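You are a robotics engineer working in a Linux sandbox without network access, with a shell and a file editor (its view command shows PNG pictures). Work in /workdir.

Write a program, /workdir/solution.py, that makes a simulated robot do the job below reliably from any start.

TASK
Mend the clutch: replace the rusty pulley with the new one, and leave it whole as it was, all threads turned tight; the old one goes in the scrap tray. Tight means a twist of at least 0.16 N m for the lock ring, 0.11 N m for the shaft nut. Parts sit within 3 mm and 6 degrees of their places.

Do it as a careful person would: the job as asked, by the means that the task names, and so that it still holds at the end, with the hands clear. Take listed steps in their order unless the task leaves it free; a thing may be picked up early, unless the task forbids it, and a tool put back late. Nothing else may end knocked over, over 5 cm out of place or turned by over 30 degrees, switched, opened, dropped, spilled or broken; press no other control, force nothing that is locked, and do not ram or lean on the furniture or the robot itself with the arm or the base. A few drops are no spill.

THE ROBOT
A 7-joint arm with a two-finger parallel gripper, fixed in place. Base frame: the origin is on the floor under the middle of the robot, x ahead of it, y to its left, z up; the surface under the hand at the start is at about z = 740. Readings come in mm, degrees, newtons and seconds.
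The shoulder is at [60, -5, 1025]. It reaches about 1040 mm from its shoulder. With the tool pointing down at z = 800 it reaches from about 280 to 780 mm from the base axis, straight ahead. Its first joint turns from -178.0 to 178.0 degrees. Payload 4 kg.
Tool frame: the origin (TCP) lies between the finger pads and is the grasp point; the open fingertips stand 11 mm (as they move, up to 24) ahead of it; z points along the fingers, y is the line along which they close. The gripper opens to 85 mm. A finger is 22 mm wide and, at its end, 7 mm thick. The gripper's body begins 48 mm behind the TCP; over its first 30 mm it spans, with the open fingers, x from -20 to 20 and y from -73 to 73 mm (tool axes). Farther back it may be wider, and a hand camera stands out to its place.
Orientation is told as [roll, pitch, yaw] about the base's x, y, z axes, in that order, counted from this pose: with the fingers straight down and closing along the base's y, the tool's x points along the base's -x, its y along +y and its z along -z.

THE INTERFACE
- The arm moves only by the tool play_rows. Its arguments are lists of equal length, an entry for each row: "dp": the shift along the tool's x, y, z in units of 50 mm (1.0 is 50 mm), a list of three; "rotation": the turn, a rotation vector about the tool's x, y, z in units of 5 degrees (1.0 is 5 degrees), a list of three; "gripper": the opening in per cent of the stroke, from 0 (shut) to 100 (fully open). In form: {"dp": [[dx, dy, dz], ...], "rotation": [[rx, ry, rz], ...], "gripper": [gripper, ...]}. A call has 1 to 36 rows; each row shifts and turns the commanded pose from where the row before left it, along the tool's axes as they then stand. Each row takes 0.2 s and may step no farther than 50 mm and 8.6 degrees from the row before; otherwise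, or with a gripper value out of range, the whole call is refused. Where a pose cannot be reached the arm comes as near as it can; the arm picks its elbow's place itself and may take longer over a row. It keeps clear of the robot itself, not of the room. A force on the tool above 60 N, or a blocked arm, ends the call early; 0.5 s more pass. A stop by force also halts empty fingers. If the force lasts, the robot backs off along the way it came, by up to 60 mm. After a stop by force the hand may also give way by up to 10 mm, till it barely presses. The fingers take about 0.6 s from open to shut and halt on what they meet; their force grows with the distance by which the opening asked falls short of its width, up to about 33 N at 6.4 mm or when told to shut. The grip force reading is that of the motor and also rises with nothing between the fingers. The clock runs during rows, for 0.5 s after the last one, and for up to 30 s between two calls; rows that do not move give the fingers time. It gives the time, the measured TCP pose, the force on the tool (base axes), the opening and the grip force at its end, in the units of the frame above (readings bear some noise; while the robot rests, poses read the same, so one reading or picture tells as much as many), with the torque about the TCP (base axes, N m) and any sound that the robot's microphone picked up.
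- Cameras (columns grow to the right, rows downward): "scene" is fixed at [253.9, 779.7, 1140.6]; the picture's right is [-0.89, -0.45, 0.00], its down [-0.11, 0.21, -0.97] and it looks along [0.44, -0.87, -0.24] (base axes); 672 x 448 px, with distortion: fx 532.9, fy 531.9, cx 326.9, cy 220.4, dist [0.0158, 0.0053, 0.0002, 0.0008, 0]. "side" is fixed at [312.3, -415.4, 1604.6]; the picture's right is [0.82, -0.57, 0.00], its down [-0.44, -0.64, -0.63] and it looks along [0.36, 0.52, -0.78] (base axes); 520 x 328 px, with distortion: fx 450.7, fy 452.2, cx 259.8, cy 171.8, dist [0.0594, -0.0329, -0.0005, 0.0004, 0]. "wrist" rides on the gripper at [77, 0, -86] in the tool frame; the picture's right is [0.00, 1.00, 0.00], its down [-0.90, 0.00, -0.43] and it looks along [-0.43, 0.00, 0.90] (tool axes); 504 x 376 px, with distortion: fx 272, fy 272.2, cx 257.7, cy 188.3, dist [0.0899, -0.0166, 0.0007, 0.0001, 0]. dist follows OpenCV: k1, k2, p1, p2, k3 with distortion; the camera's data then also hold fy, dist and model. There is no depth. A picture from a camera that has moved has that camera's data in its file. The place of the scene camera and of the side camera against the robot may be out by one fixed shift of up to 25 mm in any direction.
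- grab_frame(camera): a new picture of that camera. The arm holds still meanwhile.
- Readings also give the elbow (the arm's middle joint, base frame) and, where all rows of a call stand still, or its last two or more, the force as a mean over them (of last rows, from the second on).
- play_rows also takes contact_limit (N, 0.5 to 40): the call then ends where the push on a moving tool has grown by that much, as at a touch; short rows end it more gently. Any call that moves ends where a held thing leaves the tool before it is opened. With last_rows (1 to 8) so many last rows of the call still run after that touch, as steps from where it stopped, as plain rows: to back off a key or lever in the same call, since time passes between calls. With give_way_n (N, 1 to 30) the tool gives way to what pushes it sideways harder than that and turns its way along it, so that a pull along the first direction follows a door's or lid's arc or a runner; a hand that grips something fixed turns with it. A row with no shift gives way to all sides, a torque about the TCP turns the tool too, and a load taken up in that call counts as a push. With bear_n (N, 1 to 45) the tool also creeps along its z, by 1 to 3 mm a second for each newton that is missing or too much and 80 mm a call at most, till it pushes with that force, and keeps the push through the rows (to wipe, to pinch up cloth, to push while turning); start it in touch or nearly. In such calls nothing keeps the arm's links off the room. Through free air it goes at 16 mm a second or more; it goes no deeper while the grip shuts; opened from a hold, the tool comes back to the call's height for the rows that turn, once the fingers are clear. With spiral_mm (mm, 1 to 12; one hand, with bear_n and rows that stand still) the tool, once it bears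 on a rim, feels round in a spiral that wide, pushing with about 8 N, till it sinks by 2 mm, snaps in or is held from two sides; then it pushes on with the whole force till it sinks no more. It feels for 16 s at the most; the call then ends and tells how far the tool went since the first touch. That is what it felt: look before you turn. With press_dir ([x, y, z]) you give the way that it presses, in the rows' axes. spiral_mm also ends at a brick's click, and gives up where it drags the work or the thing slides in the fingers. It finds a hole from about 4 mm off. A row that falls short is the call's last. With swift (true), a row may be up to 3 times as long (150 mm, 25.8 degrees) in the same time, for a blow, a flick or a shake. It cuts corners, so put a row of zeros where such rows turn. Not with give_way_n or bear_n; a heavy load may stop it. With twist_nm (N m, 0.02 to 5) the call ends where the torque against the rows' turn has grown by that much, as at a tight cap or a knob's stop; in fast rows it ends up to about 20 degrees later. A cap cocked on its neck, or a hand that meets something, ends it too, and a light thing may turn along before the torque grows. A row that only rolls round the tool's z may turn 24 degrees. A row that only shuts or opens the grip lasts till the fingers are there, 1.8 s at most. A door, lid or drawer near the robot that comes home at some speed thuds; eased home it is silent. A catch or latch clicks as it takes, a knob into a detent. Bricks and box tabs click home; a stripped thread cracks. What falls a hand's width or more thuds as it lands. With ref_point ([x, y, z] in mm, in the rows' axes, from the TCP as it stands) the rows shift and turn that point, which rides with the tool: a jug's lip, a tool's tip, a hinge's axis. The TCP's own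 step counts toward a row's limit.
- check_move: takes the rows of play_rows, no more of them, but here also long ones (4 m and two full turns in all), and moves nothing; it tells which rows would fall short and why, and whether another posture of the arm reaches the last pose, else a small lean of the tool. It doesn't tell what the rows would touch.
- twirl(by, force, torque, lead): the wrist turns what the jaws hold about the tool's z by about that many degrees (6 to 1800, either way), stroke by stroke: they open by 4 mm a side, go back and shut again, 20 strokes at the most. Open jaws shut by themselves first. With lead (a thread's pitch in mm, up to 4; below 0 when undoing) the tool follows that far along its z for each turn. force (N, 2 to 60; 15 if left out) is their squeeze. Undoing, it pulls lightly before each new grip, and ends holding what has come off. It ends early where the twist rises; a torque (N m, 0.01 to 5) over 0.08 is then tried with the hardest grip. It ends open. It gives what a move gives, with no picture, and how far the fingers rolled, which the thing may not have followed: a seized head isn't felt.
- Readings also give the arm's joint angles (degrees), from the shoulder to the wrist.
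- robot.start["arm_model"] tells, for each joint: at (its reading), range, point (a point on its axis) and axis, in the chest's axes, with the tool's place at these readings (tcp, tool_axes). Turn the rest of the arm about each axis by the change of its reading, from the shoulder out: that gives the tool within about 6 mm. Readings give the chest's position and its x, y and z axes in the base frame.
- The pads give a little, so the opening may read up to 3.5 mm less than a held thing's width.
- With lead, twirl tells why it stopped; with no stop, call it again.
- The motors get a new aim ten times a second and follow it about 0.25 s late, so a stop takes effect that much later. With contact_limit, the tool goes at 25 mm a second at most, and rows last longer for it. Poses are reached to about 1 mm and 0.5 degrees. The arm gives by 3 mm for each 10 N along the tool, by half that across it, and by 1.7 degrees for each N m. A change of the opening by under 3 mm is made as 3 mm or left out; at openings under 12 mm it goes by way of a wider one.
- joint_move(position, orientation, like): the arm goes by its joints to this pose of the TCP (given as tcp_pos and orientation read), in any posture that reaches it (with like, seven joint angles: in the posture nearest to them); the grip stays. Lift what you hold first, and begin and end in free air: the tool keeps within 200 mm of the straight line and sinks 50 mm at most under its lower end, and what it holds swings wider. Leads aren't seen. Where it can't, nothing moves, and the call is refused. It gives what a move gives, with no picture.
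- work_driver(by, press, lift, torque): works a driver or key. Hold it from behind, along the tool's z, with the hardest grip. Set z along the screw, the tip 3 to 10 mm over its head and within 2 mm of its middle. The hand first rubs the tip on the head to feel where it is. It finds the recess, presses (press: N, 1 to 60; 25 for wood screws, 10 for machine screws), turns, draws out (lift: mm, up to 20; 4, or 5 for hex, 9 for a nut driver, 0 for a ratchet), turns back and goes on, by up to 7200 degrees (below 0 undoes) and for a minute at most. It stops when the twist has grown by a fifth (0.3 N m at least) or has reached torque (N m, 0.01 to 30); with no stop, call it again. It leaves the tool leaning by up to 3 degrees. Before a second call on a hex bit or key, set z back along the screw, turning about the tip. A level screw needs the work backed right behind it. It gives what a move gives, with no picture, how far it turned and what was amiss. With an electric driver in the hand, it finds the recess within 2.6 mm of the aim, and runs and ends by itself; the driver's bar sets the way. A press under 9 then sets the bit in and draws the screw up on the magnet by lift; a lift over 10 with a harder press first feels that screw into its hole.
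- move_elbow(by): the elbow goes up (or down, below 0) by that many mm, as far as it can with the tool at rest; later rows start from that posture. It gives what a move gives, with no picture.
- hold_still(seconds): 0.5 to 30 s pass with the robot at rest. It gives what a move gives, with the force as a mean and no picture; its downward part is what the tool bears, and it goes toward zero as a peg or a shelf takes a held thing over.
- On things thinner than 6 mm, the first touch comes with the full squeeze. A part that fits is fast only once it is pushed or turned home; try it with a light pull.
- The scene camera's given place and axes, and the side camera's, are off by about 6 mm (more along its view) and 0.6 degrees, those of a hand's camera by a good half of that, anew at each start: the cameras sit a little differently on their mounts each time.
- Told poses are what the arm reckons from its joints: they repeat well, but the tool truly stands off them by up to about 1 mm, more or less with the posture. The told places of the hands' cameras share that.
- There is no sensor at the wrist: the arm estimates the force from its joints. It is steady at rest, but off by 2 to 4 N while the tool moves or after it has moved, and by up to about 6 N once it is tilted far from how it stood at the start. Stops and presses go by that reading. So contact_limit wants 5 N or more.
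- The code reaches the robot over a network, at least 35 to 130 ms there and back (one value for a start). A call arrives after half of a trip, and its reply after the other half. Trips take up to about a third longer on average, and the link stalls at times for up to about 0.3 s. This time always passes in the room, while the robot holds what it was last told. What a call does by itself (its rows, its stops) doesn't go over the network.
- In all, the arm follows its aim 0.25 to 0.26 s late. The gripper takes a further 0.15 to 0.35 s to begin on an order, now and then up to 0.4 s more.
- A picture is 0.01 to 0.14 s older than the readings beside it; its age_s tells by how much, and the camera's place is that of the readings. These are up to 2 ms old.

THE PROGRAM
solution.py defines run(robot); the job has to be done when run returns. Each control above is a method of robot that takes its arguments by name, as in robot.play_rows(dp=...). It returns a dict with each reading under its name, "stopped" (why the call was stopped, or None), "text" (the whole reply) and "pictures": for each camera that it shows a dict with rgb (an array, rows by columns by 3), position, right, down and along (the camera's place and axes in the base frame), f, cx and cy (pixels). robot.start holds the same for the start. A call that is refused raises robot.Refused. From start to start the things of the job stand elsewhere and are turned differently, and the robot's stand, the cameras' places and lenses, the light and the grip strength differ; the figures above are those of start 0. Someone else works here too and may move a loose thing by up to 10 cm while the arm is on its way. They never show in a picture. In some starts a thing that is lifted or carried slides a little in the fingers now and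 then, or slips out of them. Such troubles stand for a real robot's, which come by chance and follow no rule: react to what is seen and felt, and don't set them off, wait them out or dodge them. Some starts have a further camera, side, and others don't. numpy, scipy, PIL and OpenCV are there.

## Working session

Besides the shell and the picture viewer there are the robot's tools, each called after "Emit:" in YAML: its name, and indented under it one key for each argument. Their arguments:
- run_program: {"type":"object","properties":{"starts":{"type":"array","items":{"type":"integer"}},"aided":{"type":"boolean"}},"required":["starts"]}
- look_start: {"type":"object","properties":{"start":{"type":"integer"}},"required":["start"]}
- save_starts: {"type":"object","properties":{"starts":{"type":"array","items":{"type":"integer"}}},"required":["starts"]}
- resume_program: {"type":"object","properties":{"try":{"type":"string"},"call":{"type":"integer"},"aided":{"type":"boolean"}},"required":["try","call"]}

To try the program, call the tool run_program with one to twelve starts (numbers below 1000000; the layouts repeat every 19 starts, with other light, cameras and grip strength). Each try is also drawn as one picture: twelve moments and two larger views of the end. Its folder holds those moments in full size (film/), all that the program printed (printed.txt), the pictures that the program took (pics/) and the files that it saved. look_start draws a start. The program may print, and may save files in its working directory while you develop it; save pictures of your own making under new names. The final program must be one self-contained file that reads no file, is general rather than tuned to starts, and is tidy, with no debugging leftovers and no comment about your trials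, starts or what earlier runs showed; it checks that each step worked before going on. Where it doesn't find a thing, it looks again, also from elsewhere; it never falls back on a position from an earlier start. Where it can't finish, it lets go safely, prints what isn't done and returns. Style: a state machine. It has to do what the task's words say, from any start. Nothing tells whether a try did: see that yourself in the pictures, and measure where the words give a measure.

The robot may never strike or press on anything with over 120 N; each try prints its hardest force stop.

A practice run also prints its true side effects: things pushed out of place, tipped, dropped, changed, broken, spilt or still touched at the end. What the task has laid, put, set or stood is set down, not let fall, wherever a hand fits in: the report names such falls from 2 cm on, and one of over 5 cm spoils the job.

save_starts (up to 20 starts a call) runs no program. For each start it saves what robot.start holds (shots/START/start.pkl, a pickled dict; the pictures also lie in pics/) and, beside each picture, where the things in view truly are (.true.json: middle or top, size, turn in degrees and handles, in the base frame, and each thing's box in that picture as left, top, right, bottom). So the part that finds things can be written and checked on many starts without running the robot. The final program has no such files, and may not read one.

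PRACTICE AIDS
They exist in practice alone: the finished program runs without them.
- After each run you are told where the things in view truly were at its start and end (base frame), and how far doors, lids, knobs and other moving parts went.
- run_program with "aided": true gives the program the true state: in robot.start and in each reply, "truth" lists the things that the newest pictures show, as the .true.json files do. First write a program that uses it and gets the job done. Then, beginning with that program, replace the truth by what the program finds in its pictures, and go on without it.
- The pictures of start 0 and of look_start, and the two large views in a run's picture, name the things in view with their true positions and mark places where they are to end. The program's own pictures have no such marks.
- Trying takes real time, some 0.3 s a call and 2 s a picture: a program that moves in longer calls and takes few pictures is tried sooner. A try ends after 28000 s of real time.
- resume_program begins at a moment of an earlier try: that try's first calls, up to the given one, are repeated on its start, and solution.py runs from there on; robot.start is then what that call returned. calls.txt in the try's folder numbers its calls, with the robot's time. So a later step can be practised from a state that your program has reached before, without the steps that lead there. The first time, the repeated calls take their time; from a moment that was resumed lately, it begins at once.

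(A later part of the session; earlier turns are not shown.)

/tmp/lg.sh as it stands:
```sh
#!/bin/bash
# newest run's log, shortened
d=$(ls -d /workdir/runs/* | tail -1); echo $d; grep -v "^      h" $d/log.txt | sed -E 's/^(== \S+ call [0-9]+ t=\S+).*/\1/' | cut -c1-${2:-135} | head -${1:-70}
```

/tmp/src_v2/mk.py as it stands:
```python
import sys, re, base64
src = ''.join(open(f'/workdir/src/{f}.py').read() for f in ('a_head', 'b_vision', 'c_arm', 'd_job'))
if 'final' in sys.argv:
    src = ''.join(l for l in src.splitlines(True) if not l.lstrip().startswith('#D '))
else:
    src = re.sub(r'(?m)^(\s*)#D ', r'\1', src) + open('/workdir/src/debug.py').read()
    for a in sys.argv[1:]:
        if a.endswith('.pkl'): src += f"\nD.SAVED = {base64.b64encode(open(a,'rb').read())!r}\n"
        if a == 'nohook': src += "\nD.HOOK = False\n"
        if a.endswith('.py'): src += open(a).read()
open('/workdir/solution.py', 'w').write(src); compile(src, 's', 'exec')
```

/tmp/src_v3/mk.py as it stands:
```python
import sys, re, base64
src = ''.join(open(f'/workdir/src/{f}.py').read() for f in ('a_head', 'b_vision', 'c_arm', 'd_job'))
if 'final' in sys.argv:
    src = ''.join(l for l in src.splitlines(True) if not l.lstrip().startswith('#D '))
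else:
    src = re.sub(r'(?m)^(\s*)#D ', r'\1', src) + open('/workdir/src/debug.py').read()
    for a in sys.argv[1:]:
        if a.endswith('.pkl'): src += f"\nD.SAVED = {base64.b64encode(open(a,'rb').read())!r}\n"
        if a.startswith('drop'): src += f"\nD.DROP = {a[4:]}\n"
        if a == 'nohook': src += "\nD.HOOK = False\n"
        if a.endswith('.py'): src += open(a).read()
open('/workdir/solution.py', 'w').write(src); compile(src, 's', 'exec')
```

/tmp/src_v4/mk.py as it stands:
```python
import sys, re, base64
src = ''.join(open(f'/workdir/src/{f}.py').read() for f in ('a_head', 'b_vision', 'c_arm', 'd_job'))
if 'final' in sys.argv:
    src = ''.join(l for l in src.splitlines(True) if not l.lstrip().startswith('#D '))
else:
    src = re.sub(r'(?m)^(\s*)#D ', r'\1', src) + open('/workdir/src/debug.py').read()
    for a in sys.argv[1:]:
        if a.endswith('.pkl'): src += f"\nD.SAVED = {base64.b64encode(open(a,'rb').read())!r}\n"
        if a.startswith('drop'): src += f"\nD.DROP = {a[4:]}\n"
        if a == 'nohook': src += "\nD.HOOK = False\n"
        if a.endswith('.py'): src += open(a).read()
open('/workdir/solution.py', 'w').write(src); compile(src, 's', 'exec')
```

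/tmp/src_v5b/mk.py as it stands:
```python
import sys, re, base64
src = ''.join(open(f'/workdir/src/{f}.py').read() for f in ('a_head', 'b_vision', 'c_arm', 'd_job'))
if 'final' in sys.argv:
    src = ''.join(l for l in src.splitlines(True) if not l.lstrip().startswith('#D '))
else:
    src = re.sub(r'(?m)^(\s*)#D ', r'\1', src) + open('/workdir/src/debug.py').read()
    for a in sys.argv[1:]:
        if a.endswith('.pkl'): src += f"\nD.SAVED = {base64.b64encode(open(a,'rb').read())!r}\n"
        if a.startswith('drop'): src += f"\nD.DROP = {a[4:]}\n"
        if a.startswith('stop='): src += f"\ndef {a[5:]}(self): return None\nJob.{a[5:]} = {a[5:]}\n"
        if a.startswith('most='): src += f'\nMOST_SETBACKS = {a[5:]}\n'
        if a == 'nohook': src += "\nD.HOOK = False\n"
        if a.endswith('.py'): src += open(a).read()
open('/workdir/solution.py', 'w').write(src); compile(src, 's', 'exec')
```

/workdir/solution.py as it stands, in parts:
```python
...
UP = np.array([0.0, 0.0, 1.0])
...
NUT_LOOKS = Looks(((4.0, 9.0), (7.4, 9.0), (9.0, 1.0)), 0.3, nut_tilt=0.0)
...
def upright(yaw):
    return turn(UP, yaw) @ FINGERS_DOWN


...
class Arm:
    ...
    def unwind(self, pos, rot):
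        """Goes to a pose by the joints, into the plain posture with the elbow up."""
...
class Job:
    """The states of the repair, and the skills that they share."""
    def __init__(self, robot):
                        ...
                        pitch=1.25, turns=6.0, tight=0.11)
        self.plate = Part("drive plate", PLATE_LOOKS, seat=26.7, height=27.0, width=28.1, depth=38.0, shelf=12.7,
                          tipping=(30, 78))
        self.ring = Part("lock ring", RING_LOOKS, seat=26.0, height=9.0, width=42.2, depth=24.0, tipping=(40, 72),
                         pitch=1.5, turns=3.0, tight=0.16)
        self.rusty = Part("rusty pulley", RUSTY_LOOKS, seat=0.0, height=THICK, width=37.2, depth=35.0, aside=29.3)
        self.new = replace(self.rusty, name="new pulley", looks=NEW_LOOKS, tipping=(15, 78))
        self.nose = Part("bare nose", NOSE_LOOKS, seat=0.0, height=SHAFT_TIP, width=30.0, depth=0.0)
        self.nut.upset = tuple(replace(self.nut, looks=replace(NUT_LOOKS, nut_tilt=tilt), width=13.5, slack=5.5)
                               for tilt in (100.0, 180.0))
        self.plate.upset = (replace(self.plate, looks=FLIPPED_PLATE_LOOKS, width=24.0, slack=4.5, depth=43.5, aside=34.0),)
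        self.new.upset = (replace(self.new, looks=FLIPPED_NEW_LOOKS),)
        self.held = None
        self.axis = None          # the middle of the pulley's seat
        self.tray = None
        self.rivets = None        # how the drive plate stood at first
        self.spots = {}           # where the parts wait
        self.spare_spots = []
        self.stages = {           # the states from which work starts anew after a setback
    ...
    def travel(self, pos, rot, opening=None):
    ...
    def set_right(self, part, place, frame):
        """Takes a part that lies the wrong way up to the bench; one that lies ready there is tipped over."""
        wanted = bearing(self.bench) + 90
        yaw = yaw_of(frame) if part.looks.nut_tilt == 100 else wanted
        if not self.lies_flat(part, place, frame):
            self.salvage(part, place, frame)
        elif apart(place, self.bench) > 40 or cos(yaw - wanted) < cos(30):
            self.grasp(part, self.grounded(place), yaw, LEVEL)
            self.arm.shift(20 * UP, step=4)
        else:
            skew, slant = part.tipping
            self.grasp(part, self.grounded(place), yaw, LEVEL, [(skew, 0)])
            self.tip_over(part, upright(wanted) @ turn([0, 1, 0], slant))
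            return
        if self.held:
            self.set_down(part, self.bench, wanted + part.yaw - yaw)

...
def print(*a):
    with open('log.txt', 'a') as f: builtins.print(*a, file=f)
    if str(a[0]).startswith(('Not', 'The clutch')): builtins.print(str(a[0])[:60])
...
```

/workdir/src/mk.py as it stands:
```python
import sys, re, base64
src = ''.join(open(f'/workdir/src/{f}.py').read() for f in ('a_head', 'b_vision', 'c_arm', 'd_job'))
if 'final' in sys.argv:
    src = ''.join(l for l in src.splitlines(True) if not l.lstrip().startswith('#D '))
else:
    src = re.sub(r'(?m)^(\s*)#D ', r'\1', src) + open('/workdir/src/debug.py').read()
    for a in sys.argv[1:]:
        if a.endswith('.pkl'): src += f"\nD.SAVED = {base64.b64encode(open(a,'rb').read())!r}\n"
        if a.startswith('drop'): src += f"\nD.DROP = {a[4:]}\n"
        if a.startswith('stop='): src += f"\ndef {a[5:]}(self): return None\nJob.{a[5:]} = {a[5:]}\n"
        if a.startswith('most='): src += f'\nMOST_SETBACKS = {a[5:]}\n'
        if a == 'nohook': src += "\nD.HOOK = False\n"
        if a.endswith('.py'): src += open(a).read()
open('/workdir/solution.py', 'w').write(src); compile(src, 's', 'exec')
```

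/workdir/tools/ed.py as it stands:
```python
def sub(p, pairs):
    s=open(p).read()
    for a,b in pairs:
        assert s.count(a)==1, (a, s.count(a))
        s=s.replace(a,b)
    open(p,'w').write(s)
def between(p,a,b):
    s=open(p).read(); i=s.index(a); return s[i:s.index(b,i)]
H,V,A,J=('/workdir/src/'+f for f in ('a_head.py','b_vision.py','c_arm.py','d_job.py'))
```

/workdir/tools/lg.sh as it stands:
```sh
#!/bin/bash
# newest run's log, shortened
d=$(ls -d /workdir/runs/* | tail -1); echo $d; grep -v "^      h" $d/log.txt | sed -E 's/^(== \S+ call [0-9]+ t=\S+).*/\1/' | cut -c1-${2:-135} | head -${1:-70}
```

```bash
/tmp/lg.sh 50 130
```

```text
/workdir/runs/073_start12
== recover call 57 t=0
   sighting shaft nut [ 436.  -144.6  749.7] 0.79
   pose shaft nut 0 [ 434.3 -143.   743. ] [-40.  20.] 28 0.53 
   pose shaft nut 1 [ 433.4 -145.8  745.9] [41. 19.] 216 0.42 
   pose shaft nut 2 [ 435.5 -144.   740.3] [38.  2.] 36 0.75 
   grasp 158.1876527822774 0 7 [-0.  -0.2  0.6] [0.5, -1.8, 0.7]
   take shaft nut [ 429.2 -141.2  766.3] 17.6 42.2
   lay error -0.3
   sighting shaft nut [377.1 135.4 749.7] 0.8
   pose shaft nut 0 [374.9 135.5 742.7] [23. 19.] 27 0.52 shaft [376, 135, 744] y-147 t180
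   pose shaft nut 1 [376.2 135.2 740.3] [127.  18.] 330 0.42 
   pose shaft nut 2 [376.2 135.9 740.3] [60.  2.] 147 0.76 
   grasp 113.18765278227741 30 0 [-0.4 -0.1  0.5] [-0.9, -0.9, -1.5]
   take shaft nut [378.7 130.5 768.9] 17.6 42.0
   tipped [ 0.6  0.9 20.4] 17.6 shaft [387, 113, 757] y-157 t88
     back [-9.2 24.1 33.5] shaft [387, 113, 757] y-157 t88
   sighting shaft nut [395.1 102.1 749.7] 0.78
   pose shaft nut 0 [393.9 102.6 742.3] [13. 14.] 15 0.55 shaft [387, 113, 757] y-157 t88
   pose shaft nut 1 [393.  105.3 745.8] [-43.  19.] 136 0.42 
   pose shaft nut 2 [394.9 102.5 740.2] [78.  2.] 15 0.77 
   grasp 113.18765278227741 30 0 [ 0.7  0.6 -0.4] [-2.2, 0.6, -1.9]
   take shaft nut [397.8  96.3 769. ] 18.0 41.6
   tipped [-0.8 -0.6 20.2] 18.0 shaft [385, 112, 756] y-159 t88
     back [-9.5 22.3 33.7] shaft [389, 113, 748] y-75 t105
   sighting shaft nut [389.6 112.5 749.7] 0.36
   pose shaft nut 0 [390.4 116.4 745.7] [-114.   35.] 6 0.4 shaft [389, 113, 748] y-75 t105
   pose shaft nut 1 [388.8 114.2 740.4] [-48.   5.] 106 0.56 
   pose shaft nut 2 [388.5 113.5 739.6] [15. 10.] 278 0.36 
   grasp 105.94541860572961 30 0 [ 0.3 -0.5 -0.4] [-1.3, -0.8, -1.8]
   take shaft nut [391.4 107.6 770.1] 17.6 42.3
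      > 141 out of reach, approached as far as the arm can: row 12 (row 12: joint 1, 7 at its end (1 is at the shoulder); short by
      > 142 out of reach, approached as far as the arm can: row 1 (row 1: joint 1, 7 at its end (1 is at the shoulder); short by 4
Setback: the hand does not get to its goal.
== recover call 143 t=486.8
   lay error 1.9
   sighting shaft nut [379.9 134.9 749.7] 0.49
   pose shaft nut 0 [374.8 135.3 744.9] [29. 31.] 211 0.41 shaft [377, 134, 748] y1 t105
   pose shaft nut 1 [376.4 135.9 740.2] [-34.   4.] 182 0.52 
   pose shaft nut 2 [377.5 134.3 740.5] [120.   6.] 263 0.36 
   grasp 181.76284880197426 0 0 [ 0.1 -0.2 -0.1] [-1.3, -0.9, -1.4]
   take shaft nut [376.5 136.  767. ] 18.0 41.6
   lay error 0.3
   sighting shaft nut [376.5 133.3 749.7] 0.4
   pose shaft nut 0 [374.9 137.1 744.9] [-96.  27.] 144 0.41 shaft [376, 134, 748] y-70 t105
   pose shaft nut 1 [374.5 135.5 740.5] [-29.   7.] 111 0.55 
   pose shaft nut 2 [375.6 133.7 739.3] [110.  10.] 338 0.37 
   grasp 111.30485881406896 30 0 [ 0.1 -0.2  0.5] [-0.7, -1.2, -1.5]
   take shaft nut [377.  129.6 768.6] 18.0 42.1
      > 187 out of reach, approached as far as the arm can: row 12 (row 12: joint 1, 7 at its end (1 is at the shoulder); short by
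      > 188 out of reach, approached as far as the arm can: row 1 (row 1: joint 1, 7 at its end (1 is at the shoulder); short by 3
```

```bash
cd /workdir; grep -n "joint" runs/073_start12/log.txt | head -3 | cut -c1-330; cat > /tmp/e6.py <<'EOF'
exec(open('/tmp/ed.py').read())
old = between(J, "        self.nut.upset = ", "        self.plate.upset = ")
new = '''        self.nut.upset = tuple(replace(self.nut, looks=replace(NUT_LOOKS, nut_tilt=tilt), width=13.5, slack=5.5,
                                       tipping=(30, slant)) for tilt, slant in ((100.0, 62), (180.0, 46)))
'''
sub(J, [(old, new),
('''            skew, slant = part.tipping
''', '''            skew, slant = part.tipping
            self.travel(self.bench + 150 * UP, upright(wanted))
            self.arm.unwind(*self.arm.aim)
''')])
EOF
python3 /tmp/e6.py; python3 src/mk.py nohook runs/049_start12/s056_recover.pkl most=4 stop=remove_plate; cat >> solution.py <<'EOF'
_t = Job.tip_over
def tip_over(self, part, rot):
    print('     joints', self.arm.reply['joint angles']); _t(self, part, rot); print('     joints', self.arm.reply['joint angles'])
Job.tip_over = tip_over
EOF
```

```text
31:      > 141 out of reach, approached as far as the arm can: row 12 (row 12: joint 1, 7 at its end (1 is at the shoulder); short by 4.0 mm and 7.0 degrees)
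32:      > 142 out of reach, approached as far as the arm can: row 1 (row 1: joint 1, 7 at its end (1 is at the shoulder); short by 4.0 mm and 6.0 degrees)
49:      > 187 out of reach, approached as far as the arm can: row 12 (row 12: joint 1, 7 at its end (1 is at the shoulder); short by 3.0 mm and 7.0 degrees)
```

Emit:
resume_program:
  try: "049_start12"
  call: 56
  aided: true

```text
start 12: the program ran to its end; ended at 506 s after 102 calls; force stops 0; side effects: none; picture: runs/074_start12/film.png
truly, at the start (base frame, mm): new pulley middle [625.0, 67.0, 762.0], turned 71.0 degrees; drive plate middle [611.0, -120.0, 893.0], turned -90.0 degrees; shaft nut middle [611.0, -120.0, 911.0], turned -90.0 degrees; rusty pulley middle [611.0, -120.0, 866.0], turned -90.0 degrees; scrap tray top [631.0, -335.0, 753.0], turned -90.0 degrees; small compressor middle [611.0, -120.0, 833.0], turned -90.0 degrees
truly, at the end (base frame, mm): new pulley middle [625.0, 67.0, 762.0], turned 71.0 degrees; drive plate middle [611.0, -120.0, 893.0], turned -90.0 degrees; shaft nut middle [358.0, -119.0, 744.0], turned 179.0 degrees; rusty pulley middle [611.0, -120.0, 866.0], turned -90.0 degrees; scrap tray top [631.0, -335.0, 753.0], turned -90.0 degrees; clutch repair board middle [596.0, -120.0, 744.0], turned -90.0 degrees; small compressor middle [611.0, -120.0, 833.0], turned -90.0 degrees; scrap tray middle [631.0, -335.0, 763.0], turned -90.0 degrees
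```

```bash
/tmp/lg.sh 80 130 | grep -v "pose\|sighting"
```

```text
/workdir/runs/074_start12
== recover call 57 t=0
   grasp 158.1876527822774 0 7 [-0.1 -0.   0.3] [0.4, -2.1, 0.9]
   take shaft nut [ 429.1 -141.3  766.6] 17.6 42.1
   lay error 0.0
   grasp 113.18765278227741 30 0 [-0.  0. -0.] [-1.8, -0.5, -2.8]
   take shaft nut [379.5 130.  769. ] 18.0 41.7
     joints [-20.2, 46.1, -25.9, 118.9, -17.6, 31.6, -51.2]
   tipped [ 0.5  0.1 24.2] 16.9 shaft [385, 114, 754] y-151 t105
     back [-7.3 18.7 43.4] shaft [386, 116, 748] y-151 t103
     joints [34.1, 17.5, 13.8, 118.9, -5.7, 44.3, -83.8]
   grasp 110.53217910976988 30 0 [ 0.1  0.3 -0.1] [-0.7, -1.8, -0.9]
   take shaft nut [387.4 111.2 769.1] 17.3 42.2
     joints [-22.9, 46.0, -25.1, 118.4, -18.0, 32.3, -50.0]
   tipped [-0.5 -0.2 20.4] 17.3 shaft [384, 115, 757] y175 t11
     back [-9.9 22.2 33.2] shaft [381, 115, 744] y179 t0
     joints [34.6, 17.4, 15.0, 119.2, -6.6, 44.1, -82.2]
== remove_nut call 140 t=470.2
   see shaft nut [381.2 116.1 740.7] 0.73
   landing error -0.3
   take shaft nut [380.8 115.8 766.2] 15.8 41.9
   lay error 0.1
   see shaft nut [ 358.1 -119.2  740. ] 0.71
== remove_plate call 157 t=505.6
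== give_up call 158 t=505.6
```

```bash
cd /workdir; cp -r src /tmp/src_v5c; cat /tmp/dr.py; python3 src/mk.py nohook drop0.45
```

```text
import sys,re,glob
for d in sorted(glob.glob(f'/workdir/runs/{sys.argv[1]}*')):
    ax=None; out=[]; L=open(d+'/log.txt').read().split('\n'); st=''
    for i,l in enumerate(L):
        m=re.match(r'== (\w+) call (\d+) .*axis \[ *([-\d.]+) +([-\d.]+) +([-\d.]+)',l)
        if m:
            ax=[float(x) for x in m.groups()[2:]]
            if m[1]!='recover': st=m[1]
        m=re.match(r' +INJECT \[([-\d.]+), ([-\d.]+), ([-\d.]+)\] (\w+) \[([-\d]+), ([-\d]+), ([-\d]+)\] y\S+ t(\S+)',l)
        if m:
            h=[round(float(m[k+1])-ax[k]) for k in range(3)]; p=[round(float(m[k+5])-ax[k]) for k in range(3)]
            out.append(f'  {st:14s} hand {h} -> {p} t{m[8]}')
    print(d.split('/')[-1]); print('\n'.join(out))
```

Emit:
run_program:
  starts: [0,1,2,3,4,5,6,7,8,9,10,11]
  aided: true

```text
start 0: the program ran to its end; ended at 1217 s after 387 calls; force stops 0; side effects: none; picture: runs/075_start0/film.png
truly, at the start (base frame, mm): new pulley middle [725.0, 283.0, 762.0], turned 34.0 degrees; drive plate middle [661.0, 30.0, 893.0], turned -90.0 degrees; shaft nut middle [661.0, 30.0, 911.0], turned -90.0 degrees; rusty pulley middle [661.0, 30.0, 866.0], turned -90.0 degrees; scrap tray top [681.0, -185.0, 753.0], turned -90.0 degrees
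truly, at the end (base frame, mm): new pulley middle [661.0, 31.0, 866.0], turned -62.0 degrees; drive plate middle [661.0, 31.0, 893.0], turned -90.0 degrees; shaft nut middle [661.0, 31.0, 911.0], turned 137.0 degrees; rusty pulley middle [686.0, -186.0, 766.0], turned -28.0 degrees; scrap tray top [681.0, -184.0, 753.0], turned -90.0 degrees; scrap tray middle [681.0, -184.0, 763.0], turned -90.0 degrees; small compressor middle [661.0, 31.0, 833.0], turned -90.0 degrees; clutch repair board middle [646.0, 30.0, 744.0], turned -90.0 degrees; clutch leaflet middle [911.0, 30.0, 873.0], turned -90.0 degrees
The clutch is mended, and the rusty pulley lies in the scrap

start 1: the program ran to its end; ended at 1376 s after 438 calls; force stops 0; side effects: none; picture: runs/075_start1/film.png
truly, at the start (base frame, mm): new pulley middle [772.0, 136.0, 762.0], turned -21.0 degrees; drive plate middle [711.0, -20.0, 893.0], turned -90.0 degrees; shaft nut middle [711.0, -20.0, 911.0], turned -90.0 degrees; rusty pulley middle [711.0, -20.0, 866.0], turned -90.0 degrees; scrap tray top [731.0, -235.0, 753.0], turned -90.0 degrees
truly, at the end (base frame, mm): new pulley middle [711.0, -20.0, 866.0], turned -115.0 degrees; drive plate middle [711.0, -20.0, 893.0], turned 30.0 degrees; shaft nut middle [711.0, -20.0, 911.0], turned -173.0 degrees; rusty pulley middle [737.0, -237.0, 766.0], turned -11.0 degrees; scrap tray top [731.0, -234.0, 753.0], turned -90.0 degrees; scrap tray middle [731.0, -234.0, 763.0], turned -90.0 degrees; small compressor middle [711.0, -20.0, 833.0], turned -90.0 degrees; clutch repair board middle [696.0, -19.0, 744.0], turned -90.0 degrees; clutch leaflet middle [962.0, -22.0, 873.0], turned -91.0 degrees
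The clutch is mended, and the rusty pulley lies in the scrap

start 2: the program ran to its end; ended at 1420 s after 464 calls; force stops 0; side effects: none; picture: runs/075_start2/film.png
truly, at the start (base frame, mm): new pulley middle [783.0, 229.0, 762.0], turned 166.0 degrees; drive plate middle [711.0, -20.0, 893.0], turned -90.0 degrees; shaft nut middle [711.0, -20.0, 911.0], turned -90.0 degrees; rusty pulley middle [711.0, -20.0, 866.0], turned -90.0 degrees; scrap tray top [731.0, -235.0, 753.0], turned -90.0 degrees
truly, at the end (base frame, mm): new pulley middle [711.0, -20.0, 866.0], turned 66.0 degrees; drive plate middle [711.0, -19.0, 893.0], turned -90.0 degrees; shaft nut middle [711.0, -19.0, 911.0], turned -164.0 degrees; rusty pulley middle [736.0, -235.0, 766.0], turned -23.0 degrees; scrap tray top [731.0, -234.0, 753.0], turned -90.0 degrees; scrap tray middle [731.0, -234.0, 763.0], turned -90.0 degrees; small compressor middle [711.0, -19.0, 833.0], turned -90.0 degrees; clutch repair board middle [696.0, -20.0, 744.0], turned -90.0 degrees; clutch leaflet middle [963.0, -35.0, 873.0], turned -91.0 degrees
The clutch is mended, and the rusty pulley lies in the scrap

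start 3: the program ran to its end; ended at 1796 s after 613 calls; force stops 0; side effects: none; picture: runs/075_start3/film.png
truly, at the start (base frame, mm): new pulley middle [698.0, 293.0, 762.0], turned -107.0 degrees; drive plate middle [661.0, 80.0, 893.0], turned -90.0 degrees; shaft nut middle [661.0, 80.0, 911.0], turned -90.0 degrees; rusty pulley middle [661.0, 80.0, 866.0], turned -90.0 degrees; scrap tray top [681.0, -135.0, 753.0], turned -90.0 degrees; small compressor middle [661.0, 80.0, 833.0], turned -90.0 degrees; clutch repair board middle [646.0, 80.0, 744.0], turned -90.0 degrees
truly, at the end (base frame, mm): new pulley middle [661.0, 80.0, 866.0], turned 160.0 degrees; drive plate middle [661.0, 80.0, 893.0], turned 149.0 degrees; shaft nut middle [661.0, 80.0, 911.0], turned 19.0 degrees; rusty pulley middle [686.0, -136.0, 766.0], turned -38.0 degrees; scrap tray top [681.0, -135.0, 753.0], turned -90.0 degrees; scrap tray middle [681.0, -135.0, 763.0], turned -90.0 degrees; small compressor middle [661.0, 80.0, 833.0], turned -90.0 degrees; clutch repair board middle [646.0, 80.0, 744.0], turned -90.0 degrees; clutch leaflet middle [914.0, 71.0, 873.0], turned -89.0 degrees
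The clutch is mended, and the rusty pulley lies in the scrap

start 4: the program ran to its end; ended at 1049 s after 512 calls; force stops 0; side effects: none; picture: runs/075_start4/film.png
truly, at the start (base frame, mm): new pulley middle [660.0, 114.0, 762.0], turned 131.0 degrees; drive plate middle [611.0, -120.0, 893.0], turned -90.0 degrees; shaft nut middle [611.0, -120.0, 911.0], turned -90.0 degrees; rusty pulley middle [611.0, -120.0, 866.0], turned -90.0 degrees; scrap tray top [631.0, -335.0, 753.0], turned -90.0 degrees; small compressor middle [611.0, -120.0, 833.0], turned -90.0 degrees
truly, at the end (base frame, mm): new pulley middle [660.0, 114.0, 762.0], turned 131.0 degrees; drive plate middle [429.0, -207.0, 760.0], turned -90.0 degrees; lock ring middle [611.0, -120.0, 884.0], turned -90.0 degrees; shaft nut middle [361.0, -115.0, 744.0], turned 30.0 degrees; rusty pulley middle [611.0, -120.0, 866.0], turned -90.0 degrees; scrap tray top [631.0, -335.0, 753.0], turned -90.0 degrees; small compressor middle [611.0, -120.0, 833.0], turned -90.0 degrees; clutch repair board middle [596.0, -120.0, 744.0], turned -90.0 degrees; scrap tray middle [631.0, -335.0, 763.0], turned -90.0 degrees; clutch leaflet middle [867.0, -136.0, 873.0], turned -88.0 degrees
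Not done:

start 5: the program ran to its end; ended at 816 s after 294 calls; force stops 0; side effects: none; picture: runs/075_start5/film.png
truly, at the start (base frame, mm): new pulley middle [713.0, 305.0, 762.0], turned 126.0 degrees; drive plate middle [661.0, 80.0, 893.0], turned -90.0 degrees; shaft nut middle [661.0, 80.0, 911.0], turned -90.0 degrees; rusty pulley middle [661.0, 80.0, 866.0], turned -90.0 degrees; scrap tray top [681.0, -135.0, 753.0], turned -90.0 degrees
truly, at the end (base frame, mm): new pulley middle [689.0, 184.0, 784.0], turned 100.0 degrees; drive plate middle [412.0, -44.0, 753.0], turned -90.0 degrees; lock ring middle [412.0, 205.0, 744.0], turned 151.0 degrees; shaft nut middle [411.0, 81.0, 744.0], turned 150.0 degrees; rusty pulley middle [688.0, -134.0, 766.0], turned -40.0 degrees; scrap tray top [681.0, -134.0, 753.0], turned -90.0 degrees; small compressor middle [661.0, 81.0, 833.0], turned -90.0 degrees; clutch repair board middle [646.0, 81.0, 744.0], turned -90.0 degrees; clutch leaflet middle [911.0, 80.0, 873.0], turned -90.0 degrees; scrap tray middle [681.0, -134.0, 763.0], turned -90.0 degrees
Not done:

start 6: the program ran to its end; ended at 4030 s after 1312 calls; force stops 0; side effects: none; picture: runs/075_start6/film.png
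truly, at the start (base frame, mm): new pulley middle [591.0, 187.0, 762.0], turned 126.0 degrees; drive plate middle [661.0, 30.0, 893.0], turned -90.0 degrees; shaft nut middle [661.0, 30.0, 911.0], turned -90.0 degrees; rusty pulley middle [661.0, 30.0, 866.0], turned -90.0 degrees; scrap tray top [681.0, -185.0, 753.0], turned -90.0 degrees
truly, at the end (base frame, mm): new pulley middle [662.0, 31.0, 866.0], turned 28.0 degrees; drive plate middle [661.0, 31.0, 893.0], turned -90.0 degrees; shaft nut middle [623.0, 54.0, 891.0], turned 140.0 degrees; rusty pulley middle [685.0, -187.0, 766.0], turned -35.0 degrees; scrap tray top [682.0, -184.0, 753.0], turned -90.0 degrees; scrap tray middle [682.0, -184.0, 763.0], turned -90.0 degrees; small compressor middle [662.0, 31.0, 833.0], turned -90.0 degrees; clutch repair board middle [646.0, 31.0, 744.0], turned -90.0 degrees; clutch leaflet middle [911.0, 30.0, 873.0], turned -90.0 degrees
Not done:

start 7: the program ran to its end; ended at 1651 s after 622 calls; force stops 0; side effects: none; picture: runs/075_start7/film.png
truly, at the start (base frame, mm): new pulley middle [667.0, 312.0, 762.0], turned 4.0 degrees; drive plate middle [661.0, 80.0, 893.0], turned -90.0 degrees; shaft nut middle [661.0, 80.0, 911.0], turned -90.0 degrees; rusty pulley middle [661.0, 80.0, 866.0], turned -90.0 degrees; scrap tray top [681.0, -135.0, 753.0], turned -90.0 degrees
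truly, at the end (base frame, mm): new pulley middle [661.0, 80.0, 866.0], turned -94.0 degrees; drive plate middle [661.0, 81.0, 893.0], turned -90.0 degrees; shaft nut middle [661.0, 80.0, 911.0], turned 76.0 degrees; rusty pulley middle [686.0, -135.0, 766.0], turned -34.0 degrees; scrap tray top [681.0, -135.0, 753.0], turned -90.0 degrees; scrap tray middle [681.0, -135.0, 763.0], turned -90.0 degrees; small compressor middle [661.0, 80.0, 833.0], turned -92.0 degrees; clutch repair board middle [646.0, 80.0, 744.0], turned -90.0 degrees; clutch leaflet middle [912.0, 61.0, 873.0], turned -91.0 degrees
The clutch is mended, and the rusty pulley lies in the scrap

start 8: the program ran to its end; ended at 1212 s after 393 calls; force stops 1, the hardest at 60 N; side effects: none; picture: runs/075_start8/film.png
truly, at the start (base frame, mm): new pulley middle [678.0, 170.0, 762.0], turned -45.0 degrees; drive plate middle [611.0, -20.0, 893.0], turned -90.0 degrees; shaft nut middle [611.0, -20.0, 911.0], turned -90.0 degrees; rusty pulley middle [611.0, -20.0, 866.0], turned -90.0 degrees; scrap tray top [631.0, -235.0, 753.0], turned -90.0 degrees
truly, at the end (base frame, mm): new pulley middle [613.0, -20.0, 866.0], turned -143.0 degrees; drive plate middle [613.0, -20.0, 893.0], turned -91.0 degrees; shaft nut middle [613.0, -20.0, 911.0], turned -161.0 degrees; rusty pulley middle [635.0, -237.0, 766.0], turned -37.0 degrees; scrap tray top [631.0, -234.0, 753.0], turned -90.0 degrees; scrap tray middle [631.0, -234.0, 763.0], turned -90.0 degrees; small compressor middle [613.0, -20.0, 833.0], turned -88.0 degrees; clutch repair board middle [596.0, -19.0, 744.0], turned -90.0 degrees; clutch leaflet middle [861.0, -12.0, 873.0], turned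 -90.0 degrees
The clutch is mended, and the rusty pulley lies in the scrap

start 9: the program ran to its end; ended at 1136 s after 352 calls; force stops 0; side effects: none; picture: runs/075_start9/film.png
truly, at the start (base frame, mm): new pulley middle [632.0, 268.0, 762.0], turned -178.0 degrees; drive plate middle [661.0, 30.0, 893.0], turned -90.0 degrees; shaft nut middle [661.0, 30.0, 911.0], turned -90.0 degrees; rusty pulley middle [661.0, 30.0, 866.0], turned -90.0 degrees; scrap tray top [681.0, -185.0, 753.0], turned -90.0 degrees
truly, at the end (base frame, mm): new pulley middle [661.0, 30.0, 866.0], turned 78.0 degrees; drive plate middle [661.0, 30.0, 893.0], turned -90.0 degrees; shaft nut middle [661.0, 30.0, 911.0], turned 140.0 degrees; rusty pulley middle [686.0, -186.0, 766.0], turned -26.0 degrees; scrap tray top [681.0, -185.0, 753.0], turned -90.0 degrees; scrap tray middle [681.0, -185.0, 763.0], turned -90.0 degrees; small compressor middle [661.0, 30.0, 833.0], turned -90.0 degrees; clutch repair board middle [646.0, 30.0, 744.0], turned -90.0 degrees; clutch leaflet middle [911.0, 30.0, 873.0], turned -90.0 degrees
The clutch is mended, and the rusty pulley lies in the scrap

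start 10: the program ran to its end; ended at 1589 s after 540 calls; force stops 0; side effects: none; picture: runs/075_start10/film.png
truly, at the start (base frame, mm): new pulley middle [714.0, 284.0, 762.0], turned -108.0 degrees; drive plate middle [661.0, 130.0, 893.0], turned -90.0 degrees; shaft nut middle [661.0, 130.0, 911.0], turned -90.0 degrees; rusty pulley middle [661.0, 130.0, 866.0], turned -90.0 degrees; scrap tray top [681.0, -85.0, 753.0], turned -90.0 degrees
truly, at the end (base frame, mm): new pulley middle [661.0, 131.0, 866.0], turned 159.0 degrees; drive plate middle [661.0, 131.0, 893.0], turned -90.0 degrees; shaft nut middle [661.0, 131.0, 911.0], turned 22.0 degrees; rusty pulley middle [685.0, -85.0, 766.0], turned -34.0 degrees; scrap tray top [681.0, -84.0, 753.0], turned -90.0 degrees; scrap tray middle [681.0, -84.0, 763.0], turned -90.0 degrees; small compressor middle [661.0, 131.0, 833.0], turned -90.0 degrees; clutch repair board middle [646.0, 131.0, 744.0], turned -90.0 degrees; clutch leaflet middle [918.0, 133.0, 873.0], turned -91.0 degrees
The clutch is mended, and the rusty pulley lies in the scrap

start 11: the program ran to its end; ended at 1187 s after 382 calls; force stops 0; side effects: none; picture: runs/075_start11/film.png
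truly, at the start (base frame, mm): new pulley middle [640.0, 276.0, 762.0], turned 124.0 degrees; drive plate middle [611.0, 30.0, 893.0], turned -90.0 degrees; shaft nut middle [611.0, 30.0, 911.0], turned -90.0 degrees; rusty pulley middle [611.0, 30.0, 866.0], turned -90.0 degrees; scrap tray top [631.0, -185.0, 753.0], turned -90.0 degrees; scrap tray middle [631.0, -185.0, 763.0], turned -90.0 degrees; small compressor middle [611.0, 30.0, 833.0], turned -90.0 degrees
truly, at the end (base frame, mm): new pulley middle [611.0, 30.0, 866.0], turned 27.0 degrees; drive plate middle [611.0, 30.0, 893.0], turned -89.0 degrees; shaft nut middle [611.0, 30.0, 911.0], turned 143.0 degrees; rusty pulley middle [636.0, -185.0, 766.0], turned -30.0 degrees; scrap tray top [631.0, -185.0, 753.0], turned -90.0 degrees; scrap tray middle [631.0, -185.0, 763.0], turned -90.0 degrees; small compressor middle [611.0, 30.0, 833.0], turned -90.0 degrees; clutch repair board middle [596.0, 30.0, 744.0], turned -90.0 degrees; clutch leaflet middle [870.0, 17.0, 873.0], turned -91.0 degrees
The clutch is mended, and the rusty pulley lies in the scrap
```

```bash
cd /workdir; python3 /tmp/dr.py 075; for s in 0 1 2 3 4 5 6 7 8 9 10 11; do echo "-- $s"; grep "^Setback\|^Not\|^The hand" runs/075_start$s/log.txt | cut -c10-70 | uniq -c | tr -s ' ' | tr '\n' ';' | cut -c1-420; echo; done
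```

```text
075_start0
  remove_plate   hand [-232, -118, -6] -> [-221, -109, -99] t0
  fit_ring       hand [-67, 34, 103] -> [-97, 50, -99] t0
  fit_plate      hand [0, 0, 99] -> [0, 1, 41] t0
075_start1
  remove_plate   hand [0, 1, 109] -> [0, 0, 40] t0
  scrap_pulley   hand [-5, 35, 108] -> [1, 8, 40] t22
075_start10
  remove_nut     hand [-7, 1, 103] -> [-25, 8, 43] t180
  remove_ring    hand [0, -1, 88] -> [0, 1, 34] t0
  fit_nut        hand [1, 0, 79] -> [0, 2, 65] t0
075_start11
  remove_ring    hand [0, 0, 70] -> [0, 0, 34] t0
  fit_nut        hand [-125, 2, 104] -> [-157, 2, -100] t0
075_start2
  remove_nut     hand [-176, 6, 67] -> [-154, 7, -101] t0
  remove_plate   hand [-239, -110, -9] -> [-208, -100, -101] t0
  fetch_pulley   hand [-6, 38, 69] -> [0, 6, 41] t22
  fit_nut        hand [0, 0, 82] -> [1, 1, 65] t0
075_start3
  remove_ring    hand [-26, 13, 101] -> [-1, -6, 36] t17
  scrap_pulley   hand [-153, -78, -1] -> [-124, -83, -92] t0
  fetch_pulley   hand [-9, 50, 114] -> [24, 158, -92] t180
  fit_plate      hand [-101, -50, 115] -> [-99, -49, -86] t6
  fit_nut        hand [0, 0, 103] -> [-191, -55, -106] t103
075_start4
  remove_nut     hand [-23, 1, 102] -> [0, 0, 66] t0
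075_start5
  fetch_pulley   hand [5, 100, 114] -> [34, 106, -70] t31
075_start6
  fit_ring       hand [-201, 98, -74] -> [-202, 96, -110] t0
  fit_nut        hand [0, 1, 103] -> [-38, 22, 37] t90
075_start7
  remove_nut     hand [-1, 0, 98] -> [0, -1, 66] t0
  remove_ring    hand [0, 1, 79] -> [0, 0, 34] t0
  fit_ring       hand [-149, 74, 84] -> [-252, 124, -58] t0
  fit_plate      hand [1, -1, 103] -> [1, 0, 40] t0
  fit_nut        hand [0, 0, 81] -> [0, -1, 66] t0
075_start8
  scrap_pulley   hand [-5, 39, 79] -> [1, 2, 40] t18
  fit_ring       hand [0, 0, 54] -> [0, -1, 34] t0
  fit_nut        hand [0, 0, 83] -> [0, -1, 65] t0
075_start9
  remove_plate   hand [-252, -123, -26] -> [-243, -121, -101] t0
  fit_plate      hand [0, 1, 79] -> [0, 1, 39] t0
  fit_nut        hand [0, 0, 89] -> [0, 0, 65] t0
-- 0
 2 the hand was stopped on its way.; 1 the drive plate has left the hand.;

-- 1
 1 the drive plate has left the hand.; 1 the hand was stopped on its way.; 1 the drive plate has left the hand.; 1 the rusty pulley does not come off the shaft.;

-- 2
 2 the hand was stopped on its way.; 1 the new pulley does not get onto the nose.; 1 the shaft nut has left the hand.;

-- 3
 5 the hand was stopped on its way.;

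-- 4
 2 the hand was stopped on its way.; 8 the fingers do not get round the drive plate.; 1 taking off the drive plate; taking off the lock ring; puttin;

-- 5
 1 the hand was stopped on its way.; 8 the hand does not get to its goal.; 1 fitting the new pulley; screwing the lock ring tight; fittin;

-- 6
 2 the hand was stopped on its way.; 1 the lock ring has left the hand.; 1 the hand was stopped on its way.; 7 the shaft nut is not gripped.; 1 the shaft nut is not where it was.; 1 screwing the shaft nut tight; the last check.;

-- 7
 1 the shaft nut has left the hand.; 1 the lock ring has left the hand.; 2 the hand was stopped on its way.; 1 the lock ring slid past its thread and has been turned over.; 2 the lock ring has left the hand.; 1 the drive plate has left the hand.; 1 the shaft nut has left the hand.;

-- 8
 1 the rusty pulley does not come off the shaft.; 1 the shaft nut has left the hand.;

-- 9
 1 the hand was stopped on its way.; 1 the drive plate has left the hand.;

-- 10
 1 the hand was stopped on its way.; 1 the lock ring has left the hand.; 1 the shaft nut slid past its thread and has been turned over.;

-- 11
 1 the lock ring has left the hand.; 1 the hand was stopped on its way.;
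```

```bash
cd /workdir; f() { grep -v "^      h" runs/075_start$1/log.txt | sed -E 's/^(== \S+ call [0-9]+ t=\S+).*/\1/' | cut -c1-170; }; f 4 | grep -A22 "== remove_plate" | head -34; echo ----5; f 5 | grep -A16 INJECT | head -22; echo; echo ----8; f 8 | grep -B6 -A3 "force\b.*60\|60 N\|above" | head -30
```

```text
== remove_plate call 101 t=355.8
   recentre drive plate [ 611.5 -119.5  880.1] 0.6
   take drive plate [ 611.7 -120.1  917.5] 28.1 31.9
   stop: stopped in row 14: the held thing left the tool; the command [ 407.1 -217.2  884. ]
Setback: the hand was stopped on its way.
== recover call 110 t=375.8
   sighting drive plate [ 429.9 -207.2  749.4] 0.5
   pose drive plate 0 [ 432.  -207.7  746.6] [-178.    7.] 254 0.81 drive [429, -207, 760] y-90 t8
   pose drive plate 1 [ 440.3 -200.7  749.6] [-143.   27.] 116 0.33 
== remove_plate call 123 t=397.9
   see drive plate [ 428.7 -206.3  740.4] 0.32
   see drive plate [ 429.4 -208.4  740.4] 0.33
   landing error 7.9
   see drive plate [ 429.4 -208.4  740.4] 0.34
   landing error 8.1
   see drive plate [ 430.9 -208.4  740.4] 0.32
   landing error 9.9
   see drive plate [ 429.8 -208.4  740.4] 0.34
   landing error 9.7
   see drive plate [ 428.7 -205.5  740.4] 0.37
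   see drive plate [ 429.1 -205.9  740.4] 0.38
   landing error 9.5
Setback: the fingers do not get round the drive plate.
== recover call 158 t=458.6
   sighting drive plate [ 430.5 -207.3  749.4] 0.52
   pose drive plate 0 [ 432.  -207.9  746.9] [179.   7.] 118 0.82 drive [429, -207, 760] y-90 t8
   pose drive plate 1 [ 440.5 -200.8  749.7] [-145.   28.] 40 0.32 
== remove_plate call 171 t=481.2
   see drive plate [ 428.8 -206.4  740.4] 0.34
   see drive plate [ 429.1 -208.6  740.4] 0.33
   landing error 7.8
   see drive plate [ 429.1 -206.4  740.4] 0.34
   landing error 7.7
   see drive plate [ 431.3 -208.6  740.4] 0.31
----5
   INJECT [666.3, 180.1, 967.4] new [695, 186, 784] y102 t31
   stop: the held thing left the tool (INJECTED) [666.3 180.1 967.4]
Setback: the hand was stopped on its way.
== recover call 178 t=600.6
   sighting new pulley [699.1 193.3 749.8] 0.52
Setback: the hand does not get to its goal.
== recover call 190 t=625.5
   sighting new pulley [697.7 193.4 749.8] 0.52
Setback: the hand does not get to its goal.
== recover call 205 t=653.2
   sighting new pulley [697.  193.3 749.8] 0.52
Setback: the hand does not get to its goal.
== recover call 220 t=680.8
   sighting new pulley [696.3 193.4 749.8] 0.53
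Setback: the hand does not get to its goal.
== recover call 235 t=708.3
   sighting new pulley [696.3 192.7 749.8] 0.53
Setback: the hand does not get to its goal.

----8
   hub [611.7 -18.7 853.8] 28.1 [1.4, -3.0, 0.7] 36.7
   hub [611.4 -18.7 853.8] 28.1 [0.4, 0.0, 0.6] 36.9
   hub [611.4 -18.3 853.8] 28.1 [0.6, 0.4, 1.6] 37.1
   camera [-1.1  0.7  1.1]
== remove_nut call 25 t=45.3
   recentre drive plate [611.4 -18.3 880.5] 0.59
   twirl {'by': -720, 'force': 20, 'lead': -1.25} [610.9 -18.6 936.7] 360 22.0 -720.0 
   twirl {'by': -720, 'force': 20, 'lead': -1.25} [611.4 -18.6 940.6] 300 22.0 -720.0 
   twirl {'by': -360, 'force': 20, 'lead': -1.25} [611.5 -18.7 939.6] 300 22.0 -360.0 
   take shaft nut [611.5 -18.5 939.7] 14.0 36.9
   pull 0.1 [3.5, -1.3, -11.5]
   take shaft nut [611.2 -19.2 939.3] 14.0 36.2
```

```bash
cd /workdir; f() { grep -v "^      h" runs/075_start$1/log.txt | sed -E 's/^(== \S+ call [0-9]+ t=\S+).*/\1/' | cut -c1-150; }; echo ---6; f 6 | grep -A14 "INJECT.*shaft" | head -20;  f 6 | grep -B2 "nut is not gripped" | head -12; echo ---10; f 10 | grep -A32 "INJECT.*shaft" | tail -34 | grep -v "see \|sighting"
```

```text
---6
   INJECT [661.3, 32.7, 956.9] shaft [623, 54, 891] y123 t90
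   stop: the held thing left the tool (INJECTED) [661.3  32.7 956.9]
Setback: the hand was stopped on its way.
== recover call 372 t=1032.5
   pose shaft nut 0 [662.   30.8 895.5] [177.  16.] 91 0.38 shaft [623, 54, 891] y123 t90
   pose shaft nut 1 [709.2  20.5 952.9] [-119.    5.] 136 0.33 
   pose shaft nut 2 [694.9  33.3 962.8] [152.  13.] 54 0.33 
   sighting shaft nut [589.6  63.6 749.8] 0.39
   pose shaft nut 0 [603.7  78.4 752.2] [-137.   32.] 101 0.21 shaft [623, 54, 891] y123 t90
   pose shaft nut 1 [602.4  78.6 752. ] [177.  14.] 186 0.22 
   pose shaft nut 2 [603.8  75.9 747.9] [-133.   20.] 175 0.18 
   sighting shaft nut [650.8 -33.4 749.8] 0.36
   pose shaft nut 0 [665.7 -36.9 766.6] [-158.   30.] 312 0.3 shaft [623, 54, 891] y123 t90
   pose shaft nut 1 [636.3 -18.7 772.1] [-91.  14.] 326 0.34 
   pose shaft nut 2 [661.1 -41.5 770.9] [-114.   14.] 10 0.27 
   grasp 271.4671133914942 25 0 [ -0.3   0.8 -19.3] [-1.2, 2.8, 2.7]
   take shaft nut [660.1 112.5 816.3] 0.0 27.5
Setback: the shaft nut is not gripped.
--
   grasp 16.63182066668932 0 0 [-0.4 -0.1 -0.3] [-1.2, 0.0, 1.2]
   take shaft nut [519.    8.5 776.1] 0.0 31.5
Setback: the shaft nut is not gripped.
--
   grasp 269.6002372283204 25 0 [ -0.6  -0.4 -19. ] [-1.1, 1.0, 2.0]
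   take shaft nut [661.7 113.  816.2] 0.0 31.3
Setback: the shaft nut is not gripped.
--
---10
--
   INJECT [661.6, 129.6, 932.7] shaft [661, 131, 919] y-112 t0
   stop: the held thing left the tool (INJECTED) [661.6 129.6 932.7]
   thread met [ 0.6  0.3 -8.4]
   lay error -2.4
   grasp 136.3973948982574 30 0 [-0.1  0.2 -0.6] [0.3, 0.3, 0.7]
   take shaft nut [430.9 379.8 769.9] 14.0 35.0
   tipped [-0.6 -0.  20.7] 14.0 shaft [444, 367, 753] y-133 t93
     back [-17.7  17.3  33.9] shaft [439, 365, 748] y-130 t103
Setback: the shaft nut slid past its thread and has been turned over.
== recover call 429 t=1182.1
   pose shaft nut 0 [441.9 363.5 747.3] [165.  31.] 164 0.39 shaft [439, 365, 748] y-130 t103
   pose shaft nut 1 [439.4 363.9 742.3] [75.  3.] 312 0.58 
   pose shaft nut 2 [439.2 365.2 742.7] [-48.  19.] 327 0.35 
   grasp 312.15503913679794 0 0 [ 0.1  0.5 -0.2] [0.7, -1.1, 0.5]
   take shaft nut [439.8 364.2 766.7] 16.8 35.2
   lay error -0.5
   pose shaft nut 0 [427.9 387.2 745.8] [-73.  34.] 166 0.39 shaft [427, 386, 748] y52 t103
   pose shaft nut 1 [427.7 384.9 742. ] [-4.  4.] 135 0.6 
   pose shaft nut 2 [428.5 384.6 741.7] [130.  12.] 245 0.35 
   grasp 134.8278380579889 30 0 [-0.  -0.6  0.3] [1.3, 1.2, 0.1]
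   take shaft nut [432.5 381.  768.6] 17.2 35.0
   tipped [ 0.   0.6 20.7] 17.2 shaft [441, 371, 755] y17 t11
     back [-18.   17.9  33.8] shaft [438, 370, 744] y36 t0
   pose shaft nut 0 [439.4 369.  742. ] [-34.   2.] 337 0.82 shaft [438, 370, 744] y36 t0
   pose shaft nut 1 [439.4 370.4 735.4] [-64.  13.] 309 0.41 
   pose shaft nut 2 [441.3 368.7 741.2] [173.  14.] 271 0.62 
== fit_nut call 489 t=1331.8
   recentre drive plate [660.6 130.3 880.3] 0.62
```

```bash
cd /workdir; grep -n "stop:" runs/075_start8/log.txt | cut -c1-140; grep -n -B12 -A3 "stop:.*force" runs/075_start8/log.txt | cut -c1-175 | head -40; python3 - <<'EOF'
import glob,re,numpy as np
T={};F={}
for f in glob.glob('/workdir/runs/075*/log.txt'):
    tr=None
    for l in open(f):
        m=re.match(r'\s+pose ([a-z ]+) (\d) \[([^\]]*)\] \[([^\]]*)\] \S+ (\S+) ?(?:\S+ \[([^\]]*)\] y\S+ t(\S+))?',l)
        if not m: continue
        if m[2]=='0':
            if not m[6]: tr=None; continue
            tr=np.array(m[6].split(','),float); tl=float(m[7])
        if tr is None: continue
        p=np.array(m[3].split(),float); n=m[1]
        form=(0 if tl<60 else 1 if tl<150 else 2) if 'nut' in n else 0 if 'ring' in n else int(tl>90)
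        near=np.linalg.norm((p-tr)[:2])<(6 if 'nut' in n else 12)
        if near and form==int(m[2]): T.setdefault(n,[]).append(float(m[5]))
        elif not near and np.linalg.norm((p-tr)[:2])>15: F.setdefault(n,set()).add((float(m[5]),m[2],*np.round(p).astype(int).tolist(),int(float(m[4].split()[1]))))
for n in T: print(n,'true',sorted(T[n])[:6],'\n   false',sorted(F.get(n,[]))[::-1][:7])
EOF
```

```text
56:   stop: stopped in row 3: the held thing left the tool; the commande [594.9 -53.1 899.5]
68:   stop: stopped in row 8: the force on the tool passed its limit at  [582.  -79.5 875.9]
81:   stop: the held thing left the tool (INJECTED) [606.   20.8 932.7]
119:   stop: the held thing left the tool (INJECTED) [613.3 -18.7 907.4]
146:   stop: the held thing left the tool (INJECTED) [613.6 -18.7 936.8]
56-   stop: stopped in row 3: the held thing left the tool; the commande [594.9 -53.1 899.5]
57-      h121 cmd 35.0 14.4 sl 34.0 sd 63 g 65 | 40.8 10.0 sl 34.4 P 5.3 T -0.2 Fz -0.8 M -0.06 w 61.6 gf 2.0 el 1288 | 
58-      h122 cmd 35.0 15.2 sl 28.0 sd 63 g 59 | 42.7 8.5 sl 28.9 P 11.2 T -0.3 Fz -9.9 M -0.06 w 60.8 gf 7.8 el 1265 | 
59-      h123 cmd 35.7 12.9 sl 18.0 sd 63 g 59 | 41.0 9.0 sl 18.8 P 8.0 T -0.8 Fz -7.9 M 0.30 w 60.5 gf 5.8 el 1217 | 
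60-      h124 cmd 34.0 13.9 sl 9.0 sd 63 g 59 | 41.3 9.8 sl 10.1 P 13.1 T -1.2 Fz -5.2 M 0.25 w 60.5 gf 5.8 el 1169 | 
61-      h125 cmd 34.3 14.4 sl 0.0 sd 63 g 59 | 41.8 10.1 sl 1.4 P 14.2 T -0.5 Fz -6.3 M 0.28 w 60.5 gf 6.3 el 1120 | 
62-      h126 cmd 36.8 14.4 sl 0.0 sd 63 g 55 | 41.9 10.0 sl 1.3 P 8.6 T -3.4 Fz -7.0 M 0.54 w 56.9 gf 5.4 el 1117 | 
63-      h127 cmd 36.9 14.4 sl 0.0 sd 63 g 42 | 41.8 9.9 sl 1.1 P 12.0 T -0.9 Fz -8.1 M 0.22 w 43.6 gf 5.3 el 1111 | 
64-      h128 cmd 36.8 14.4 sl 0.0 sd 63 g 31 | 42.1 10.2 sl 0.9 P 10.8 T -2.4 Fz -6.4 M 0.23 w 32.8 gf 4.0 el 1106 | 
65-      h129 cmd 36.8 14.4 sl 0.0 sd 63 g 0 | 41.8 10.2 sl 1.4 P 9.7 T -3.5 Fz -2.7 M 0.16 w 25.9 gf 36.8 el 1106 | 
66-      h130 cmd 40.7 10.2 sl 0.0 sd 63 g 0 | 41.8 9.9 sl 1.1 P 4.8 T -4.3 Fz -0.7 M 0.10 w 25.9 gf 36.7 el 1104 | 
67-      h131 cmd 40.7 15.0 sl -5.5 sd 63 g 0 | 41.9 12.5 sl -3.9 P 5.4 T -3.0 Fz -7.8 M 0.40 w 25.9 gf 37.2 el 1076 | 
68:   stop: stopped in row 8: the force on the tool passed its limit at  [582.  -79.5 875.9]
69-      h132 cmd 40.7 19.8 sl -5.5 sd 63 g 0 | 44.0 9.9 sl -1.7 P 6.3 T -1.5 Fz -9.1 M 0.04 w 25.9 gf 36.5 el 1088 | 
70-      h133 cmd 43.4 8.9 sl -5.5 sd 63 g 0 | 43.3 10.6 sl -5.5 P 6.2 T -2.6 Fz -5.4 M 0.35 w 25.9 gf 36.8 el 1066 | 
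71-      h134 cmd 43.4 13.7 sl -5.5 sd 63 g 0 | 42.0 16.5 sl -5.3 P 3.8 T -3.5 Fz -6.9 M 0.15 w 25.9 gf 36.8 el 1073 | 
shaft nut true [0.58, 0.6, 0.6, 0.6, 0.6, 0.67] 
   false [(0.57, '2', 710, 24, 779, 20), (0.54, '2', 709, 41, 779, 19), (0.54, '0', 708, 42, 779, 21), (0.54, '0', 708, 23, 779, 23), (0.52, '2', 709, 39, 779, 20), (0.52, '0', 708, 39, 779, 24), (0.51, '2', 709, 22, 779, 16)]
drive plate true [0.76, 0.76, 0.77, 0.77, 0.77, 0.79] 
   false []
new pulley true [0.81, 0.85, 0.87, 0.91] 
   false [(0.33, '1', 654, 79, 856, 14), (0.32, '0', 660, 70, 855, 21)]
rusty pulley true [0.88, 0.91, 0.92] 
   false []
lock ring true [0.78, 0.86, 0.86, 0.86, 0.86, 0.87] 
   false [(0.85, '0', 434, 163, 740, 1), (0.22, '0', 660, 32, 874, 11), (0.05, '0', 447, 328, 760, 22)]
```

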